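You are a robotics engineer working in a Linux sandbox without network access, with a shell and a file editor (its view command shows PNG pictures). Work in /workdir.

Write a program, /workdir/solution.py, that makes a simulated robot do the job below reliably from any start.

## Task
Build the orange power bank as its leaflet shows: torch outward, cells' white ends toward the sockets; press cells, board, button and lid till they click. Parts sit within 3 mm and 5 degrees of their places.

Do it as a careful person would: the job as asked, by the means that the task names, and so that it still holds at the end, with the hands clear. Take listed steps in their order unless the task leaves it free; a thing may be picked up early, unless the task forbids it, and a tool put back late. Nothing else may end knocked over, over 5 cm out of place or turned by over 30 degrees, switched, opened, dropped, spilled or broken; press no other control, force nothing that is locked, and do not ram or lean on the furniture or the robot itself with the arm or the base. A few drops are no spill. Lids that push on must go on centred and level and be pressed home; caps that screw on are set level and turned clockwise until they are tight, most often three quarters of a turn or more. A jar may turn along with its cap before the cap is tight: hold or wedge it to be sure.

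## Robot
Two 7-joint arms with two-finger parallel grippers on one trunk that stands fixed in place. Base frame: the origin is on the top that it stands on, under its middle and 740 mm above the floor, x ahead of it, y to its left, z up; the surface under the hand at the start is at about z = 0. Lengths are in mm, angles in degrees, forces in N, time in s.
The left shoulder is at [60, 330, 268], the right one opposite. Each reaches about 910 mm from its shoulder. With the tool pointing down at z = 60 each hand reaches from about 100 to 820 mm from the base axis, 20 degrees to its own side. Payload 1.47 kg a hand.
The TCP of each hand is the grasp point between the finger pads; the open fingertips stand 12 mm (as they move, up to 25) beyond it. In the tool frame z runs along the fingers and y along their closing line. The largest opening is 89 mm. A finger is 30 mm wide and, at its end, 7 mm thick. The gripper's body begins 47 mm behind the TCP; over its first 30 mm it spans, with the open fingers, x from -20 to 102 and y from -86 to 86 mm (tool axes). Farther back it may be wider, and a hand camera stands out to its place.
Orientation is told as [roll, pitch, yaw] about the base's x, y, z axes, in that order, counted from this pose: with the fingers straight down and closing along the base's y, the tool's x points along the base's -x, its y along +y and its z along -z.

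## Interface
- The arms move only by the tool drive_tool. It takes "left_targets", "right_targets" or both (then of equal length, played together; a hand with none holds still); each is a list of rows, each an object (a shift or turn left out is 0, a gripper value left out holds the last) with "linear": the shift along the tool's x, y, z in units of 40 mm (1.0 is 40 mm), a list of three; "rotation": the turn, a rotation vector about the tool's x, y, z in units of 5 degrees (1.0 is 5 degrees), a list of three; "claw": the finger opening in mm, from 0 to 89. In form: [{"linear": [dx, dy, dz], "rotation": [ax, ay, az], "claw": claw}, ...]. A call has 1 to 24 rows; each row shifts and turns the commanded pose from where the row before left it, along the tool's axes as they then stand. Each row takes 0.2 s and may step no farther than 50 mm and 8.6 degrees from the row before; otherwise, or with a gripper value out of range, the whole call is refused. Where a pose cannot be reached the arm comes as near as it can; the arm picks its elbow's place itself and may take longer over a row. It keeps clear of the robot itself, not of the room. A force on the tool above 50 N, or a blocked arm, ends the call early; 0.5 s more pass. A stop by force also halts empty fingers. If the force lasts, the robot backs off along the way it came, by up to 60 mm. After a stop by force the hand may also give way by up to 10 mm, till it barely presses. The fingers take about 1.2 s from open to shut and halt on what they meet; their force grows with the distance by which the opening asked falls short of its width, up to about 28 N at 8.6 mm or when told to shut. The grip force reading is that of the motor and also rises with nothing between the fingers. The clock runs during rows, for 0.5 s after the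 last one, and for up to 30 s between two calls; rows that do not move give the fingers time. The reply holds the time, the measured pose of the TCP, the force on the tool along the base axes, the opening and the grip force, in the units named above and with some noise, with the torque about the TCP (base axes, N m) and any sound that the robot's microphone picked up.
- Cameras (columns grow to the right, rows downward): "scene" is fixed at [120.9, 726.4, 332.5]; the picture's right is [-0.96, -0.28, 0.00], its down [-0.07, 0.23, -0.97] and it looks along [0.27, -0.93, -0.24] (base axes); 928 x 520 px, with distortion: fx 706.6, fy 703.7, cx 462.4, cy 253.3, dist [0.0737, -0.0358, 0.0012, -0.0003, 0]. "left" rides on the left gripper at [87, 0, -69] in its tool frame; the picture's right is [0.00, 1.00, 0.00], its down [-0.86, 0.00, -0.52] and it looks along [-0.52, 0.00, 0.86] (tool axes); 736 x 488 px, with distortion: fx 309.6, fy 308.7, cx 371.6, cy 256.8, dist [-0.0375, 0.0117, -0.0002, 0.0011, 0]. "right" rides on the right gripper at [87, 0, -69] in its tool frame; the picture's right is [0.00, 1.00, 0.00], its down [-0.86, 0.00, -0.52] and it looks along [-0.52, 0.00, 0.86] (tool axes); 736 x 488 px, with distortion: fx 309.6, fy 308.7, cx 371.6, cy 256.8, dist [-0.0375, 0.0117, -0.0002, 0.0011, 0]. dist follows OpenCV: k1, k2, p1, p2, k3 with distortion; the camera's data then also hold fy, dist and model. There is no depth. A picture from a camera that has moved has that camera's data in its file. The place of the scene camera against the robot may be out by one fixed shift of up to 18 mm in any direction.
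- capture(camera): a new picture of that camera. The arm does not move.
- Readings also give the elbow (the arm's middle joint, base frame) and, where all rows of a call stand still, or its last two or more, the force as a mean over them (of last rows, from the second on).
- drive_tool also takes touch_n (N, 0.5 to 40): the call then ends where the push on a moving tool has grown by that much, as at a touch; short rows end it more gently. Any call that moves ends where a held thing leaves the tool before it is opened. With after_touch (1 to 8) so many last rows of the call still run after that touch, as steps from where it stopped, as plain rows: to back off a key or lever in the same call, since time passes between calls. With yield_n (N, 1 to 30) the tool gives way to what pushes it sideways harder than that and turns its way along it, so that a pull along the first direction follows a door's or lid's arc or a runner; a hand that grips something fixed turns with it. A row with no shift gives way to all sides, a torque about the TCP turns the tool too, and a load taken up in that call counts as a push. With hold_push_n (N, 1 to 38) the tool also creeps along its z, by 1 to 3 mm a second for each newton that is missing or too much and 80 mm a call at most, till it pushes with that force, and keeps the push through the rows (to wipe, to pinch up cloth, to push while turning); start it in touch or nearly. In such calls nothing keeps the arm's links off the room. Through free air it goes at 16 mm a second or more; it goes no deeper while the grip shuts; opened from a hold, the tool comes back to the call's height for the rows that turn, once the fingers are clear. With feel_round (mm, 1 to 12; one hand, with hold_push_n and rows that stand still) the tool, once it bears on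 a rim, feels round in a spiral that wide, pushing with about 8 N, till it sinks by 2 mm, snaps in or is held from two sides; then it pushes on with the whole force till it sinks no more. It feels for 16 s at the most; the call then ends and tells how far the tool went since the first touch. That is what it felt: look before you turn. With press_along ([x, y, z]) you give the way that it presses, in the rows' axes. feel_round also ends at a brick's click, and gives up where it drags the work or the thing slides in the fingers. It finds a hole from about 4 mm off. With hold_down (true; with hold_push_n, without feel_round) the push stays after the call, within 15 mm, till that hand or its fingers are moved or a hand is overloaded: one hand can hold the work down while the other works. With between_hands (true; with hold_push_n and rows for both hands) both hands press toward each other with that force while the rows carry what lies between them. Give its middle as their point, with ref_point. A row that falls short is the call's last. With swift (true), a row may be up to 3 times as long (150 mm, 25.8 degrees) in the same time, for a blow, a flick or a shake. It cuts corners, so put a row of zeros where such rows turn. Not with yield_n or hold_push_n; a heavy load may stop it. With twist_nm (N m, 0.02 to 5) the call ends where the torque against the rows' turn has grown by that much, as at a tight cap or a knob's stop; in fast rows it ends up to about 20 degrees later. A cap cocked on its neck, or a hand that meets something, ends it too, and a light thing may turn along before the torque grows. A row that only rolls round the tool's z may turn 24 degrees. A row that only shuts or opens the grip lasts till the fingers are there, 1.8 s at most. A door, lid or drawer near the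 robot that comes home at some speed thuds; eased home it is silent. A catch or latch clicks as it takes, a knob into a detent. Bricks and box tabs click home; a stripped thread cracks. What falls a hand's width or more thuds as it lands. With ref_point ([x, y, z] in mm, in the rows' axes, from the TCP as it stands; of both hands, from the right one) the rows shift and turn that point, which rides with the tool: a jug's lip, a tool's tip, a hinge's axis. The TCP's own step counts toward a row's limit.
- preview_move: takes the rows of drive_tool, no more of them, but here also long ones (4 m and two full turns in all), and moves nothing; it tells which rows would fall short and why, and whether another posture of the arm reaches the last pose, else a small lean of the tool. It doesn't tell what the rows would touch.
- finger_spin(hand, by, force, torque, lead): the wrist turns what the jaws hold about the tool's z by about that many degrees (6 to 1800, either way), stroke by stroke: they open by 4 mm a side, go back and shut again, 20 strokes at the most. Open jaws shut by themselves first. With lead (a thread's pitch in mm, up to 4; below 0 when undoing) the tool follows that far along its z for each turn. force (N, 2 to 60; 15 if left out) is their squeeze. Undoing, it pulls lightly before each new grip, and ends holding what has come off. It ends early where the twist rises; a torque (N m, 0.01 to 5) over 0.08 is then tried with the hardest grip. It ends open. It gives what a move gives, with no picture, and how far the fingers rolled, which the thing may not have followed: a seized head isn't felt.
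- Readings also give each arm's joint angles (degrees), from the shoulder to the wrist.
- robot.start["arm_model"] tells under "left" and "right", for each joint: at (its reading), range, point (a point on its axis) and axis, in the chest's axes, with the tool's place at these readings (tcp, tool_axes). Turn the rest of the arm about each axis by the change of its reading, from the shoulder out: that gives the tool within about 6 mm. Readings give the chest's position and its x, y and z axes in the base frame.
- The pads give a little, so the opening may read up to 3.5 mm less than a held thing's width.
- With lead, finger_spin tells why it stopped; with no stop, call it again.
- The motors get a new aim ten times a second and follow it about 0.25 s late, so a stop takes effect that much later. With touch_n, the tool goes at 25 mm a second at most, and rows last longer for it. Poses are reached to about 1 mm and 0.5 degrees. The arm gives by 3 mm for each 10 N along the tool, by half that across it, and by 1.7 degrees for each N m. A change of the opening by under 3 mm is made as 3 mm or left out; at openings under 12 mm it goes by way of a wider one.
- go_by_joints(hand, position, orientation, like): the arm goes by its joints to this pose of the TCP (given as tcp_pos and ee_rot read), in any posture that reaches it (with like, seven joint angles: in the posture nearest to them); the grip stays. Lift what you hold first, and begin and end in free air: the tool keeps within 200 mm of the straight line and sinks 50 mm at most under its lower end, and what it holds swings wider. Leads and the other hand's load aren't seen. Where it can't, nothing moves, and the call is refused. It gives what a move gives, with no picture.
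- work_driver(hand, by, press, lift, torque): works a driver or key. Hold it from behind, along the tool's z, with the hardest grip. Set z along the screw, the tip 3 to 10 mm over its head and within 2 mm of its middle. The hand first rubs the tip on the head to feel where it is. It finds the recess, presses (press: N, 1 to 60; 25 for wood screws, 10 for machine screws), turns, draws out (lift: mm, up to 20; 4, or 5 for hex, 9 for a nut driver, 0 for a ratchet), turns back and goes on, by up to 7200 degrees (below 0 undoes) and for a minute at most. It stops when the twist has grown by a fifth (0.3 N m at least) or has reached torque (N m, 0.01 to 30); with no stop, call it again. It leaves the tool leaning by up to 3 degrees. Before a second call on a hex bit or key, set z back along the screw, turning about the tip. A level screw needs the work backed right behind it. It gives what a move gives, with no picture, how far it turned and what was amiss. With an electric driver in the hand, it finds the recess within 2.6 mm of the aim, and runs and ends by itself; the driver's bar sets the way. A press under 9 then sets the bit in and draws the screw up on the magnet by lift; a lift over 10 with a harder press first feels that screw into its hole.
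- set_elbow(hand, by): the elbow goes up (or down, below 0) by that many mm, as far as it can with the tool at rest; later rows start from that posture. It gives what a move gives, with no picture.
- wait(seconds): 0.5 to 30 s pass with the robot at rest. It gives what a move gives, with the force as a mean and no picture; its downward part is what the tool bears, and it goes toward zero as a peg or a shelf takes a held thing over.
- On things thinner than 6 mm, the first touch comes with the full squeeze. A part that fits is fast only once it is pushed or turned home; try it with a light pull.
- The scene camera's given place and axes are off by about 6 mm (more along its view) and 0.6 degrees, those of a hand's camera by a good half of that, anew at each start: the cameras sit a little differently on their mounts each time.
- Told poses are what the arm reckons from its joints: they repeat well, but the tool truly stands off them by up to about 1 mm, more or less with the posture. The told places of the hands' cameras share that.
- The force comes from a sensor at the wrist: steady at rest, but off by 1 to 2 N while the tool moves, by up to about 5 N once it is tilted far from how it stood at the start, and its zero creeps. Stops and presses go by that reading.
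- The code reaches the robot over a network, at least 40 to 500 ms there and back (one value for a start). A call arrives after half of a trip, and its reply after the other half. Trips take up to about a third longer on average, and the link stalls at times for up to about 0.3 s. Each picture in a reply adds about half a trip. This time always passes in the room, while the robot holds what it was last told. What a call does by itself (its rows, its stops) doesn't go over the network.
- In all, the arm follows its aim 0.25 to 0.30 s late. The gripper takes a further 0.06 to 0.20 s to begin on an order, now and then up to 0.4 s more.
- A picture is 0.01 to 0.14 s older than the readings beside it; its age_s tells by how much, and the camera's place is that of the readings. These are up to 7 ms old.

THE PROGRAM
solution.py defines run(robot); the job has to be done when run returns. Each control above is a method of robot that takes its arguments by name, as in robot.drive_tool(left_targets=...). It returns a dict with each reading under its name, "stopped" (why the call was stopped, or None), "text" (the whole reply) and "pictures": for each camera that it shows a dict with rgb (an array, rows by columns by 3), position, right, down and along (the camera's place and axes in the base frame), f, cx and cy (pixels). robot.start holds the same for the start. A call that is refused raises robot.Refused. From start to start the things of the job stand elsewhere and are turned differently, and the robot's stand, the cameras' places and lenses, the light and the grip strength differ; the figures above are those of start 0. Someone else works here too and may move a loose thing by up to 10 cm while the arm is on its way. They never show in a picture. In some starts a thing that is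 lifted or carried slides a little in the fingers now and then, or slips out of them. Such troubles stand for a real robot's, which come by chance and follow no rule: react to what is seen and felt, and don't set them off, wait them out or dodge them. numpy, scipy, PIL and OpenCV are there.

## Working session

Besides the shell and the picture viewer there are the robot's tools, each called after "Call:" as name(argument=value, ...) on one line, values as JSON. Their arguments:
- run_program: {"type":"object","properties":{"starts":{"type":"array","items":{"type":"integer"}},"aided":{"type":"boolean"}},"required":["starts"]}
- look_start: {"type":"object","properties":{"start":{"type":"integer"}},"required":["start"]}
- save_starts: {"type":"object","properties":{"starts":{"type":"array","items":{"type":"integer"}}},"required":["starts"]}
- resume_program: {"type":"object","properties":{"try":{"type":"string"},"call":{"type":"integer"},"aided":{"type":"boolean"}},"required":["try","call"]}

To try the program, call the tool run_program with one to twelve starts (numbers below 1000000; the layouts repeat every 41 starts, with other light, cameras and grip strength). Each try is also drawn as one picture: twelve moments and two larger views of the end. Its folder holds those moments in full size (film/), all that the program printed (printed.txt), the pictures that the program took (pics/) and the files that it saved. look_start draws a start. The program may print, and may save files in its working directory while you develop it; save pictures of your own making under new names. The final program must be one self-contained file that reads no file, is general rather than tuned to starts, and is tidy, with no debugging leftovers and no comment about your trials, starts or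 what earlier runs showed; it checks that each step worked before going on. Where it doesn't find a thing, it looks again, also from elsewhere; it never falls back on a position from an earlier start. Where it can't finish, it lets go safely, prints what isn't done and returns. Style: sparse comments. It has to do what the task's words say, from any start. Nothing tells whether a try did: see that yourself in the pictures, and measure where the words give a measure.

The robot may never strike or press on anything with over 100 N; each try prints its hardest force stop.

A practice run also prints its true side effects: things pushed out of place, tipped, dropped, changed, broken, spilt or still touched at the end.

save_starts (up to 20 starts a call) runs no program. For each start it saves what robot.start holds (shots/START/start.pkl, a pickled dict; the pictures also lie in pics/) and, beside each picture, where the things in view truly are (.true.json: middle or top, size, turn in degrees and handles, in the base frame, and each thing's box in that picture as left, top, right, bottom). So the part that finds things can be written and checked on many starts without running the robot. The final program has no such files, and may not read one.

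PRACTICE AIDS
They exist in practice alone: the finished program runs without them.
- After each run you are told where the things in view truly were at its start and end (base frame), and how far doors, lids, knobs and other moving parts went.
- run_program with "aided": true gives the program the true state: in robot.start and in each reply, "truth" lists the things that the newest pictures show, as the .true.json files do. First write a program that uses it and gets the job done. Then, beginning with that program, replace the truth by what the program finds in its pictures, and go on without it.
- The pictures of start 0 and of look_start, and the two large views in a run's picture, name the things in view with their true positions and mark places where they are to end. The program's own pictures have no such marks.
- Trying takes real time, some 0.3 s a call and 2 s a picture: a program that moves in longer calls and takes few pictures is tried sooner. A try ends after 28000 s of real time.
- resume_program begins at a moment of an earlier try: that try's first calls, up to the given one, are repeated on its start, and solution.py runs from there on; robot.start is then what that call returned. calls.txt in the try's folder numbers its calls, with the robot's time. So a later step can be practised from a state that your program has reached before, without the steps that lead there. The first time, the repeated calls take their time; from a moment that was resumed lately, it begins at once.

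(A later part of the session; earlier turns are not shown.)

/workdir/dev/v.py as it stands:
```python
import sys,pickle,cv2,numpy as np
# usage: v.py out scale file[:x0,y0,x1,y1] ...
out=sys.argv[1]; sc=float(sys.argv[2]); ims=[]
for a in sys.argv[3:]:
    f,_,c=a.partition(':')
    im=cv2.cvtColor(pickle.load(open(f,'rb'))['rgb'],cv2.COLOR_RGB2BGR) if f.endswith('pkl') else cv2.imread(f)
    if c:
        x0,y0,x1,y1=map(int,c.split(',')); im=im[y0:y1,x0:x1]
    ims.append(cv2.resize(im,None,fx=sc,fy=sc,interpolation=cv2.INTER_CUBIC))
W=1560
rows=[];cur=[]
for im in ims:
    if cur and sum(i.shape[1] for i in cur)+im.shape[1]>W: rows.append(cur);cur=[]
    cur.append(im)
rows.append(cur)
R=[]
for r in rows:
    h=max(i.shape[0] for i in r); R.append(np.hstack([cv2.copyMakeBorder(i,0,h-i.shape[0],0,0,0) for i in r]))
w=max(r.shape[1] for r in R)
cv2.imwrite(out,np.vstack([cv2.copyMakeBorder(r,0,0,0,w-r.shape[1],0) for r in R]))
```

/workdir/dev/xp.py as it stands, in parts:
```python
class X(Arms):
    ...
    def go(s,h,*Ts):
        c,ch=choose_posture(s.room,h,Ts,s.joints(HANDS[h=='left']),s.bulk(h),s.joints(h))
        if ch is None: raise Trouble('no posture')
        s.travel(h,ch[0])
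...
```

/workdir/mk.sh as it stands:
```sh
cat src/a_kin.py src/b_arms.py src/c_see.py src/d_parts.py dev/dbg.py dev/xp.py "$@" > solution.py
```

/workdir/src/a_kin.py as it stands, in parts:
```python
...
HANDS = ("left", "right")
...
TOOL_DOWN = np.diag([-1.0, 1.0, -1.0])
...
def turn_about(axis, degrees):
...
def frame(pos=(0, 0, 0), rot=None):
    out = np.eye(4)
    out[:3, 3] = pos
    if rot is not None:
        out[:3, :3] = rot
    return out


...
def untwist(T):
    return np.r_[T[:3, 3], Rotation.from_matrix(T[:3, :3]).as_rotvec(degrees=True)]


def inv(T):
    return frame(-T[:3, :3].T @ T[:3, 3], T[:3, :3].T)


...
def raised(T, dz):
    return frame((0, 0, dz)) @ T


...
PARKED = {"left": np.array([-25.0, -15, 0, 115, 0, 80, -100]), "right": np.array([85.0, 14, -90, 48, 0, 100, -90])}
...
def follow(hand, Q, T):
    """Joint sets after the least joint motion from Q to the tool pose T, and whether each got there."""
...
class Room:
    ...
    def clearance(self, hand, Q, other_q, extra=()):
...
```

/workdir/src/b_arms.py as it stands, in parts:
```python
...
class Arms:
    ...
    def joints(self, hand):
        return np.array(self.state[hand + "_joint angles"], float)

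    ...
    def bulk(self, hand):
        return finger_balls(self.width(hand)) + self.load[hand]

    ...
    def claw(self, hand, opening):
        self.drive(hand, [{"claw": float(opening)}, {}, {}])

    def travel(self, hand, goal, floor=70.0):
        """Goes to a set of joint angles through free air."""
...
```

```bash
cd /workdir; R=runs/014_start13; head -48 $R/printed.txt | cut -c1-300 | sed 's/stopped in row.*asked;.*got/TOUCH/'; python3 dev/v.py /tmp/a.png 1 $R/cell0_{a,c,d,e}.pkl $R/cell1_{a,b}.pkl
```

```text
socket plate [ 256.27 -332.44    4.7   -88.99    1.3 ] 0.8471283445286394
shell [ 309.39 -130.26    0.8   -84.08    0.01] 0.9087550552136194
#13 over tip z 26.9 err [  0.31   0.16 -11.84   0.2   -0.1   -0.18] F [ 0.2 -0.3  0. ] M [0.06, 0.03, 0.03] w 2.3 g 24.6 []
#14 down tip z 15.6 err [ 0.11  0.14 -0.54  0.2  -0.1  -0.18] F [ 0.1 -0.1  0.8] M [0.03, 0.0, 0.03] w 2.3 g 24.4 ["TOUCH"]
   truth [('white', [300.0, -40.0, 14.0], -84.0, 0, [3.0, 24.0]), ('blue', [308.0, -114.0, 14.0], -84.0, 0, [3.0, 24.0]), ('black', [319.0, -220.0, 14.0], -84.0, 0, [3.0, 24.0])]
cell [ 168.29 -139.02    8.62 -113.63    0.  ] 0.959840198576216
#23 at tip z 6.6 err [-0.34  0.03 -0.02] F [-0.1 -0.2  0.1] M [0.04, -0.01, 0.03] w 32.0 g 0.1 []
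#24 shut tip z 6.2 err [ 0.81  0.4  -0.12] F [0.1 0.1 0.2] M [0.01, 0.03, 0.03] w 17.9 g 27.8 []
#25 up tip z 55.5 err [-0.22  0.31  0.58] F [ 0.1 -0.2 -0.4] M [0.05, 0.03, 0.01] w 17.9 g 27.8 []
shell [ 308.88 -130.31    0.6   -84.03    0.  ] 0.7422855690040397
   truth [('green', [315.0, -77.0, 48.0], -84.0, 0, [38.0, 57.0]), ('green', [93.0, -171.0, 9.0], -26.0, 22, [-3.0, 21.0]), ('green', [99.0, 48.0, 9.0], 109.0, 0, [0.0, 18.0]), ('green', [470.0, -33.0, 9.0], -89.0, 0, [0.0, 18.0])]
in hand [ 0.29 -0.02 -0.03  0.   -0.08 -0.13] 0.8903822791898567
#32 down tip z 13.0 err [-0.32  0.19 -3.44 -0.1  -0.    0.27] F [ 0.2 -0.2 -0.2] M [0.04, 0.03, 0.02] w 17.9 g 28.3 []
   truth [('green', [315.0, -76.0, 16.0], -84.0, 0, [7.0, 25.0]), ('green', [93.0, -171.0, 9.0], -26.0, 22, [-3.0, 21.0]), ('green', [99.0, 48.0, 9.0], 109.0, 0, [0.0, 18.0]), ('green', [470.0, -33.0, 9.0], -89.0, 0, [0.0, 18.0])]
#35 open tip z 13.1 err [-0.21  0.1   0.06] F [ 0.4 -0.2  0.1] M [0.04, 0.05, 0.02] w 22.1 g 0.0 []
   truth [('orange', [310.0, -130.0, 6.0], -84.0, 0, [0.0, 12.0]), ('green', [315.0, -76.0, 12.0], -84.0, 0, [3.0, 21.0]), ('green', [93.0, -171.0, 9.0], -26.0, 22, [-3.0, 21.0]), ('green', [99.0, 48.0, 9.0], 109.0, 0, [0.0, 18.0]), ('green', [470.0, -33.0, 9.0], -89.0, 0, [0.0, 18.0])]
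#41 touch tip z 21.4 err [ 0.16 -0.57 -0.03 -0.1  -0.    0.27] F [ 0.3 -0.2  0. ] M [0.02, 0.05, 0.03] w 0.0 g 22.2 ["TOUCH"]
#42 press tip z 21.3 err [ 0.17 -0.67  0.07  0.    0.    0.27] F [0.1 0.4 2.2] M [0.07, 0.05, 0.02] w 0.0 g 22.6 []
#43 press tip z 21.2 err [ 0.15 -0.47  0.17 -0.    0.1   0.27] F [ 0.4 -0.1  3.6] M [0.06, 0.05, 0.03] w 0.0 g 21.7 []
#44 press tip z 21.2 err [ 0.51 -1.03  0.17  0.    0.    0.27] F [-0.2  1.6  6.1] M [0.09, 0.06, 0.0] w 0.0 g 22.4 []
#45 press tip z 21.0 err [ 1.18 -0.66  0.37  0.1   0.1   0.17] F [-0.3  1.7  7.9] M [0.16, 0.05, 0.02] w 0.0 g 21.7 []
#46 press tip z 21.0 err [ 1.23 -1.16  0.37  0.1   0.1   0.17] F [-0.7  2.3  9.9] M [0.16, 0.04, 0.02] w 0.0 g 22.5 []
#47 press tip z 21.0 err [ 1.23 -1.16  0.37  0.1   0.1   0.17] F [-0.6  2.3  9.9] M [0.16, 0.06, 0.04] w 0.0 g 22.2 []
#48 press tip z 21.2 err [ 1.15 -1.37  0.17  0.1   0.1   0.17] F [-1.1  2.7 13.3] M [0.21, 0.08, 0.02] w 0.0 g 21.7 []
#49 press tip z 21.2 err [ 1.15 -1.37  0.17  0.1   0.1   0.17] F [-1.7  3.7 15.4] M [0.23, 0.11, 0.02] w 0.0 g 22.0 ['heard: snap']
#50 press tip z 21.2 err [ 1.26 -1.46  0.17  0.1   0.1   0.17] F [-2.3  4.5 17.5] M [0.26, 0.13, 0.02] w 0.0 g 22.0 []
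#51 press tip z 21.1 err [ 1.68 -1.61  0.27  0.1   0.2   0.17] F [-2.5  4.6 19.2] M [0.29, 0.12, 0.02] w 0.0 g 22.0 []
#52 press tip z 21.1 err [ 1.68 -1.61  0.27  0.1   0.2   0.17] F [-2.5  4.7 19.3] M [0.27, 0.12, 0.02] w 0.0 g 21.9 []
#53 press tip z 21.1 err [ 2.   -1.78  0.27  0.1   0.2   0.17] F [-2.8  5.9 23.1] M [0.32, 0.15, 0.02] w 0.0 g 22.1 []
#54 press tip z 21.1 err [ 2.21 -1.86  0.27  0.2   0.2   0.17] F [-3.1  6.5 25. ] M [0.32, 0.17, 0.02] w 0.0 g 22.5 []
#55 press tip z 21.0 err [ 2.83 -2.    0.37  0.2   0.2   0.17] F [-3.2  6.5 26.6] M [0.34, 0.14, 0.02] w 0.0 g 22.4 []
   truth [('orange', [308.0, -130.0, 6.0], -84.0, 0, [0.0, 12.0]), ('green', [313.0, -76.0, 12.0], -84.0, 2, [3.0, 22.0]), ('green', [93.0, -171.0, 9.0], -26.0, 22, [-3.0, 21.0]), ('green', [99.0, 48.0, 9.0], 109.0, 0, [0.0, 18.0]), ('green', [470.0, -33.0, 9.0], -89.0, 0, [0.0, 18.0])]
cell [ 164.17 -216.42    9.32  -25.92    0.  ] 0.0029966984015579318
#63 at tip z 7.5 err [-0.02 -0.35 -0.22] F [ 0.3 -0.4  0. ] M [0.07, 0.05, 0.03] w 32.0 g 0.0 []
#64 shut tip z 7.1 err [-0.02 -0.35 -0.22] F [ 0.2 -0.2  0. ] M [0.05, 0.03, 0.04] w 12.0 g 0.0 []
#65 up tip z 56.7 err [ 0.24 -0.03  0.18] F [ 0.2 -0.3  0. ] M [0.06, 0.03, 0.03] w 12.0 g 0.1 []
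shell [ 307.33 -130.57    0.7   -84.03    0.01] 0.8784173739865655
   truth [('green', [313.0, -76.0, 12.0], -84.0, 2, [3.0, 22.0]), ('green', [93.0, -171.0, 9.0], -26.0, 22, [-3.0, 21.0]), ('green', [99.0, 48.0, 9.0], 109.0, 0, [0.0, 18.0]), ('green', [470.0, -33.0, 9.0], -89.0, 0, [0.0, 18.0])]
in hand [-0.61 -0.01  0.06 -0.   -0.9  -0.05] 0.0633150348979354
#72 down tip z 21.5 err [ -0.47   0.1  -11.74   0.1    0.1   -0.13] F [0.6 0.  0.1] M [0.01, 0.08, 0.03] w 12.0 g 0.1 []
   truth [('green', [313.0, -76.0, 12.0], -84.0, 2, [3.0, 22.0]), ('green', [93.0, -171.0, 9.0], -26.0, 22, [-3.0, 21.0]), ('green', [99.0, 48.0, 9.0], 109.0, 0, [0.0, 18.0]), ('green', [470.0, -33.0, 9.0], -89.0, 0, [0.0, 18.0])]
#75 open tip z 21.5 err [-0.57  0.09 -0.24] F [0.6 0.  0. ] M [0.0, 0.09, 0.03] w 22.8 g 0.1 []
   truth [('orange', [308.0, -130.0, 6.0], -84.0, 0, [0.0, 12.0]), ('green', [313.0, -76.0, 12.0], -84.0, 2, [3.0, 22.0]), ('green', [93.0, -171.0, 9.0], -26.0, 22, [-3.0, 21.0]), ('green', [99.0, 48.0, 9.0], 109.0, 0, [0.0, 18.0]), ('green', [470.0, -33.0, 9.0], -89.0, 0, [0.0, 18.0])]
#81 touch tip z 18.9 err [-0.19  0.23  2.57  0.1   0.1  -0.13] F [ 0.2 -0.2 -0.1] M [0.04, 0.03, 0.04] w 0.0 g 22.6 []
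#82 press tip z 17.5 err [-0.28  0.22  3.97  0.1   0.1  -0.13] F [ 0.3 -0.2 -0.3] M [0.04, 0.05, 0.04] w 0.0 g 23.0 []
#83 press tip z 16.7 err [-0.57  0.09  4.77  0.1   0.1  -0.13] F [ 0.2 -0.4  0. ] M [0.07, 0.04, 0.03] w 0.0 g 22.5 []
#84 press tip z 15.6 err [-0.35 -0.09  5.87  0.1   0.1  -0.13] F [ 0.3 -0.4  0. ] M [0.08, 0.05, 0.03] w 0.0 g 22.3 []
#85 press tip z 14.6 err [-0.47  0.1   6.87  0.1   0.1  -0.13] F [0. 0. 0.] M [0.01, 0.01, 0.04] w 0.0 g 22.9 []
```

View /tmp/a.png

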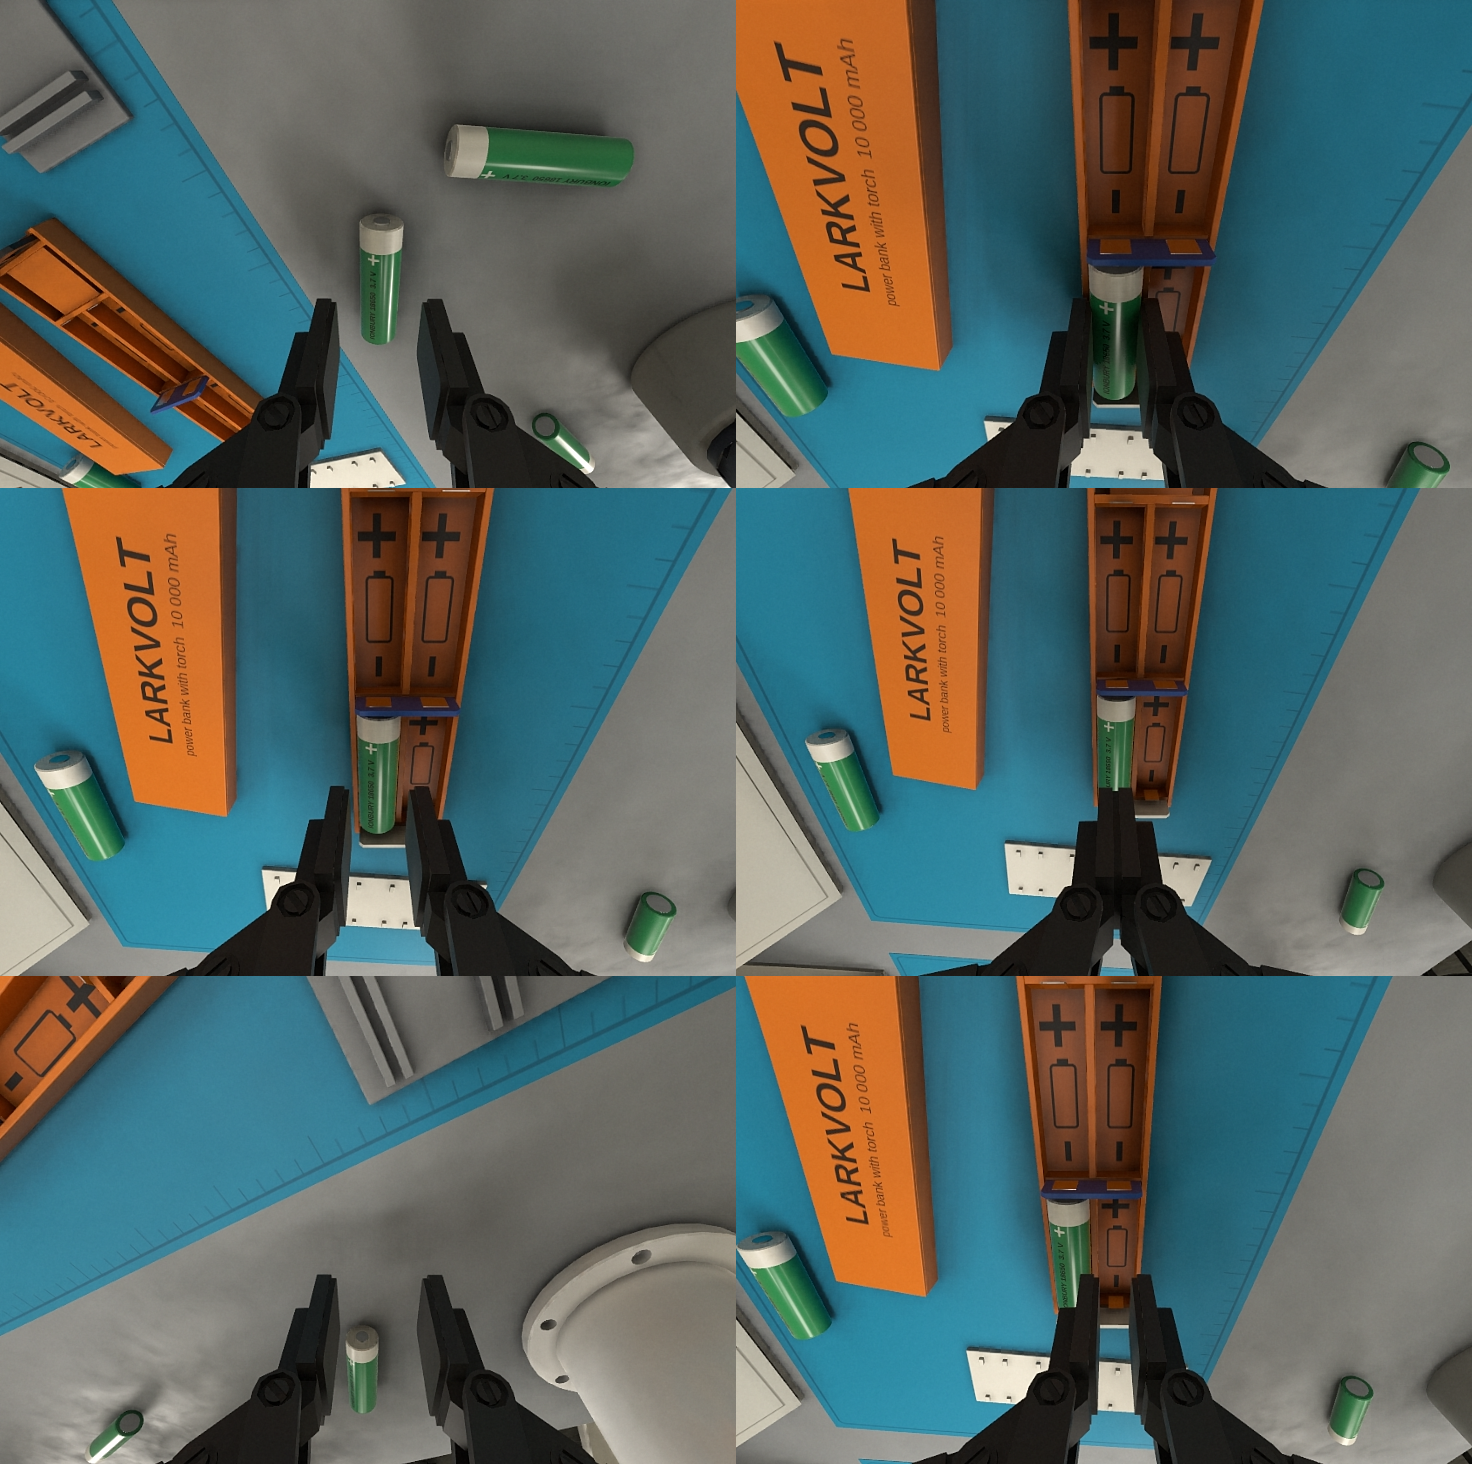

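```bash
cd /workdir; cat > dev/e10.py <<'E'
def run(robot):
    A=X(robot); A.travel('right',PARKED['right']); A.claw('left',32); A.claw('right',32)
    first=3
    def probe(h,c,ang,yaw,z,r0=260,r1=40,pitch=0):
        nonlocal first
        d=np.array([np.cos(np.radians(ang)),np.sin(np.radians(ang))])
        R=turn_about(2,ang+yaw)@turn_about(1,pitch)@TOOL_DOWN
        Ts=[frame((*(c+r*d),z),R) for r in np.linspace(r0,r1,23)]
        try: A.go(h,raised(Ts[0],70),raised(Ts[3],70))
        except Trouble as e: print(h,c,ang,yaw,'skip',e); return
        rows=[];last=A.aim[h]
        for T in Ts: v=untwist(inv(last)@T); rows.append({'linear':(v[:3]/40).tolist(),'rotation':(v[3:]/5).tolist()}); last=T
        t=A.robot.preview_move(**{h+'_targets':rows})['text']
        q=A.joints(h); cl=[]
        for T in Ts: q,ok=follow(h,q,T); q=q[0]; cl.append(A.room.clearance(h,q,A.joints(HANDS[h=='left']),A.bulk(h))[0] if ok[0] else -999)
        import re; m=re.search(r'rows? (\d+)',t); k=int(m[1])-1 if m else None
        print(h,c,ang,yaw,'first bad r',None if k is None else r0+(r1-r0)*k/22,'my clearance there',None if k is None else np.array(cl[max(k-1,0):k+1]),t[:330 if first>0 else 110].replace('\n',' | ')); first-=1
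    for yaw in(0,90,180,270): probe('left',np.array([60,-330]),45,yaw,30)
    for yaw in(0,90,180,270): probe('left',np.array([0,0]),25,yaw,30)
    for yaw in(0,180): probe('left',np.array([0,0]),60,yaw,30)
    A.travel('left',PARKED['left'])
    for yaw in(0,90,180,270): probe('right',np.array([60,-330]),30,yaw,30,290,70)
    for yaw in(0,90,180,270): probe('right',np.array([0,0]),-10,yaw,30)
E
sh mk.sh dev/e10.py
```

```text
(no output)
```

Call:
run_program(starts=[13], aided=true)

```text
start 13: the program ran to its end; ended at 90 s after 51 calls; force stops 0; side effects: none; picture: runs/015_start13/film.png
truly, at the start (base frame, mm): orange bank shell middle [309.0, -130.0, 6.0], turned -84.0 degrees; white torch plate middle [256.0, -257.0, 15.0], turned -89.0 degrees; blue contact plate middle [256.0, -295.0, 15.0], turned -89.0 degrees; black socket plate middle [257.0, -333.0, 15.0], turned -89.0 degrees; grey foam pad middle [413.0, -298.0, 15.0], turned -88.0 degrees; grey foam pad middle [475.0, -296.0, 15.0], turned -88.0 degrees; green battery cell middle [165.0, -217.0, 9.0], turned -26.0 degrees; green battery cell middle [99.0, 48.0, 9.0], turned 109.0 degrees; green battery cell middle [470.0, -33.0, 9.0], turned -89.0 degrees; red power board middle [331.0, -306.0, 17.0], turned -86.0 degrees; yellow push button middle [303.0, -379.0, 7.0], turned -65.0 degrees; orange bank lid middle [402.0, -137.0, 7.0], turned -96.0 degrees; leaflet middle [619.0, -112.0, 133.0], turned -89.0 degrees; white cell rest middle [305.0, 45.0, 3.0], turned -90.0 degrees; power board rest middle [331.0, -305.0, 7.0], turned -86.0 degrees; grey plate rest middle [256.0, -295.0, 5.0], turned -89.0 degrees
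truly, at the end (base frame, mm): orange bank shell middle [309.0, -130.0, 6.0], turned -84.0 degrees; white torch plate middle [256.0, -257.0, 15.0], turned -89.0 degrees; blue contact plate middle [256.0, -295.0, 15.0], turned -89.0 degrees; black socket plate middle [257.0, -333.0, 15.0], turned -89.0 degrees; grey foam pad middle [413.0, -298.0, 15.0], turned -88.0 degrees; grey foam pad middle [475.0, -296.0, 15.0], turned -88.0 degrees; green battery cell middle [169.0, -139.0, 9.0], turned -113.0 degrees; green battery cell middle [165.0, -217.0, 9.0], turned -26.0 degrees; green battery cell middle [99.0, 48.0, 9.0], turned 109.0 degrees; green battery cell middle [470.0, -33.0, 9.0], turned -89.0 degrees; red power board middle [331.0, -306.0, 17.0], turned -86.0 degrees; yellow push button middle [303.0, -379.0, 7.0], turned -65.0 degrees; orange bank lid middle [402.0, -137.0, 7.0], turned -96.0 degrees; white cell rest middle [305.0, 45.0, 3.0], turned -90.0 degrees; grey plate rest middle [256.0, -295.0, 5.0], turned -89.0 degrees; power board rest middle [331.0, -305.0, 7.0], turned -86.0 degrees
would fall short: row 18, 19, 20, 21, 22, 23 (row 18: the arm would meet the robot's body; short by 
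left [0 0] 25 180 first bad r 60.0 my clearance there [-30.23 -38.57] left hand would fall short: row 21, 22, 23 (row 21: the arm would meet the robot's body; short by 12.0 mm and 
left [0 0] 25 270 first bad r 90.0 my clearance there [-999 -999] left hand would fall short: row 18, 19, 20, 21, 22, 23 (row 18: the arm would meet the robot's body; short by 
REFUSED go_by_joints it found no way there; nothing moved
REFUSED go_by_joints it found no way there; nothing moved
REFUSED go_by_joints it found no way there; nothing moved
REFUSED go_by_joints it found no way there; nothing moved
REFUSED go_by_joints it found no way there; nothing moved
REFUSED go_by_joints it found no way there; nothing moved
left [0 0] 60 0 skip no clear way for the left arm
left [0 0] 60 180 first bad r 260.0 my clearance there [5.96] left hand would fall short: row 1, 11, 12, 13, 14, 15, 16, 17, 18, 19, 20, 21, 22, 23 (row 1: the arm would me
right [  60 -330] 30 0 first bad r 200.0 my clearance there [  18.29 -999.  ] right hand would fall short: row 10, 11, 12, 13, 14, 15, 16, 17, 18, 19, 20, 21, 22, 23 (row 10: the arm would
right [  60 -330] 30 90 first bad r 180.0 my clearance there [-999 -999] right hand would fall short: row 12, 13, 14, 15, 16, 17, 18, 19, 20, 21, 22, 23 (row 12: the arm would meet th
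right [  60 -330] 30 180 first bad r 180.0 my clearance there [-999 -999] right hand would fall short: row 12, 13, 14, 15, 16, 17, 18, 19, 20, 21, 22, 23 (row 12: the arm would meet th
right [  60 -330] 30 270 first bad r 180.0 my clearance there [-999 -999] right hand would fall short: row 12, 13, 14, 15, 16, 17, 18, 19, 20, 21, 22, 23 (row 12: the arm would meet th
right [0 0] -10 0 first bad r 120.0 my clearance there [-24.03 -23.89] right hand would fall short: row 15, 16, 17, 18, 19, 20, 21, 22, 23 (row 15: the arm would meet the robot's bo
right [0 0] -10 90 first bad r 90.0 my clearance there [-999 -999] right hand would fall short: row 18, 19, 20, 21, 22, 23 (row 18: the arm would meet the robot's body; short by
right [0 0] -10 180 first bad r 60.0 my clearance there [-30.24 -38.57] right hand would fall short: row 21, 22, 23 (row 21: the arm would meet the robot's body; short by 11.0 mm and
right [0 0] -10 270 first bad r 90.0 my clearance there [-31.53 -37.42] right hand would fall short: row 18, 19, 20, 21, 22, 23 (row 18: the arm would meet the robot's body; short by
```

```bash
cd /workdir; ls; cat mk.sh; wc -l src/*.py dev/*.py | tail -60; head -c 3000 runs/015_start13/printed.txt
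```

```text
dev
mk.sh
pics
runs
shots
solution.py
src
start0
cat src/a_kin.py src/b_arms.py src/c_see.py src/d_parts.py dev/dbg.py dev/xp.py "$@" > solution.py
  336 src/a_kin.py
   83 src/b_arms.py
  245 src/c_see.py
   73 src/d_parts.py
   40 dev/base.py
   13 dev/body0.py
   86 dev/bundle.py
   22 dev/cam0.py
   34 dev/dbg.py
   14 dev/drift.py
   13 dev/e1.py
   23 dev/e10.py
   36 dev/e2.py
   22 dev/e3.py
   37 dev/e4.py
   19 dev/e5.py
   20 dev/e6.py
   23 dev/e7.py
   22 dev/e8.py
   37 dev/e9.py
   12 dev/f1.py
   35 dev/f2.py
   16 dev/f3.py
   14 dev/f4.py
   22 dev/f5.py
   14 dev/f6.py
   29 dev/f7.py
   27 dev/f8.py
   47 dev/kin0.py
   42 dev/lib.py
    9 dev/truth.py
   20 dev/v.py
   30 dev/xp.py
 1515 total
left [  60 -330] 45 0 first bad r 170.0 my clearance there [17.05  7.17] left hand would fall short: row 10, 11, 12, 13, 14, 15, 16, 17, 18, 19, 20, 21, 22, 23 (row 10: the arm would meet the robot's body; short by 6.0 mm and 0.0 degrees; no clear posture reaches the last pose from here)
left [  60 -330] 45 90 first bad r 140.0 my clearance there [36.29 26.29] left hand would fall short: row 13, 14, 15, 16, 17, 18, 19, 20, 21, 22, 23 (row 13: the arm would meet the robot's body; short by 6.0 mm and 0.0 degrees; no clear posture reaches the last pose from here)
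left [  60 -330] 45 180 first bad r 110.0 my clearance there [ -1.94 -11.93] left hand would fall short: row 16, 17, 18, 19, 20, 21, 22, 23 (row 16: the arm would meet the robot's body; short by 13.0 mm and 0.0 degrees; no clear posture reaches the last pose from here)
left [  60 -330] 45 270 first bad r 140.0 my clearance there [36.29 26.29] left hand would fall short: row 13, 14, 15, 16, 17, 18, 19, 20, 21, 22, 23 (row 13: the arm would meet the rob
left [0 0] 25 0 first bad r 120.0 my clearance there [-19.71 -23.89] left hand would fall short: row 15, 16, 17, 18, 19, 20, 21, 22, 23 (row 15: the arm would meet the robot's bod
left [0 0] 25 90 first bad r 90.0 my clearance there [-23.63 -29.2 ] left hand would fall short: row 18, 19, 20, 21, 22, 23 (row 18: the arm would meet the robot's body; short by 
left [0 0] 25 180 first bad r 60.0 my clearance there [-30.23 -38.57] left hand would fall short: row 21, 22, 23 (row 21: the arm would meet the robot's body; short by 12.0 mm and 
left [0 0] 25 270 first bad r 90.0 my clearance there [-999 -999] left hand would fall short: row 18, 19, 20, 21, 22, 23 (row 18: the arm would meet the robot's body; short by 
REFUSED go_by_joints it found no way there; nothing moved
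REFUSED go_by_joints it found no way there; nothing moved
REFUSED go_by_joints it found no way there; nothing moved
REFUSED go_by_joints it found no way there; nothing moved
REFUSED go_by_joints it found no way there; nothing moved
REFUSED go_by_joints it found no way there; nothing moved
left [0 0] 60 0 skip no clear way for the left arm
left [0 0] 60 180 first bad r 260.0 my clearance there [5.96] left hand would fall short: row 1, 11, 12, 13, 14, 15, 16, 17, 18, 19, 20, 21, 22, 23 (row 1: the arm would me
right [  60 -330] 30 0 first bad r 200.0 my clearance there [  18.29 -999.  ] right hand would fall short: row 10, 11, 12, 13, 14, 15, 16, 17, 18, 19, 20, 21, 22, 23 (row 10: the arm would
right [  60 -330] 30 90 first bad r 180.0 my clearance there [-999 -999] right hand would fall short: row 12, 13, 14, 15, 16, 17, 18, 19, 20, 21, 22, 23 (row 12: the arm would meet th
right [  60 -330] 30 180 first bad r 180.0 my clearance there [-999 -999] right hand would fall short: row 12, 13, 14, 15, 16, 17, 18, 19, 20, 21, 22, 23 (row 12: the arm would meet th
right [  60 -330] 30 270 first bad r 180.0 my clearance there [-999 -999] right hand would fall short: row 12, 13, 14, 15, 16, 17
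```

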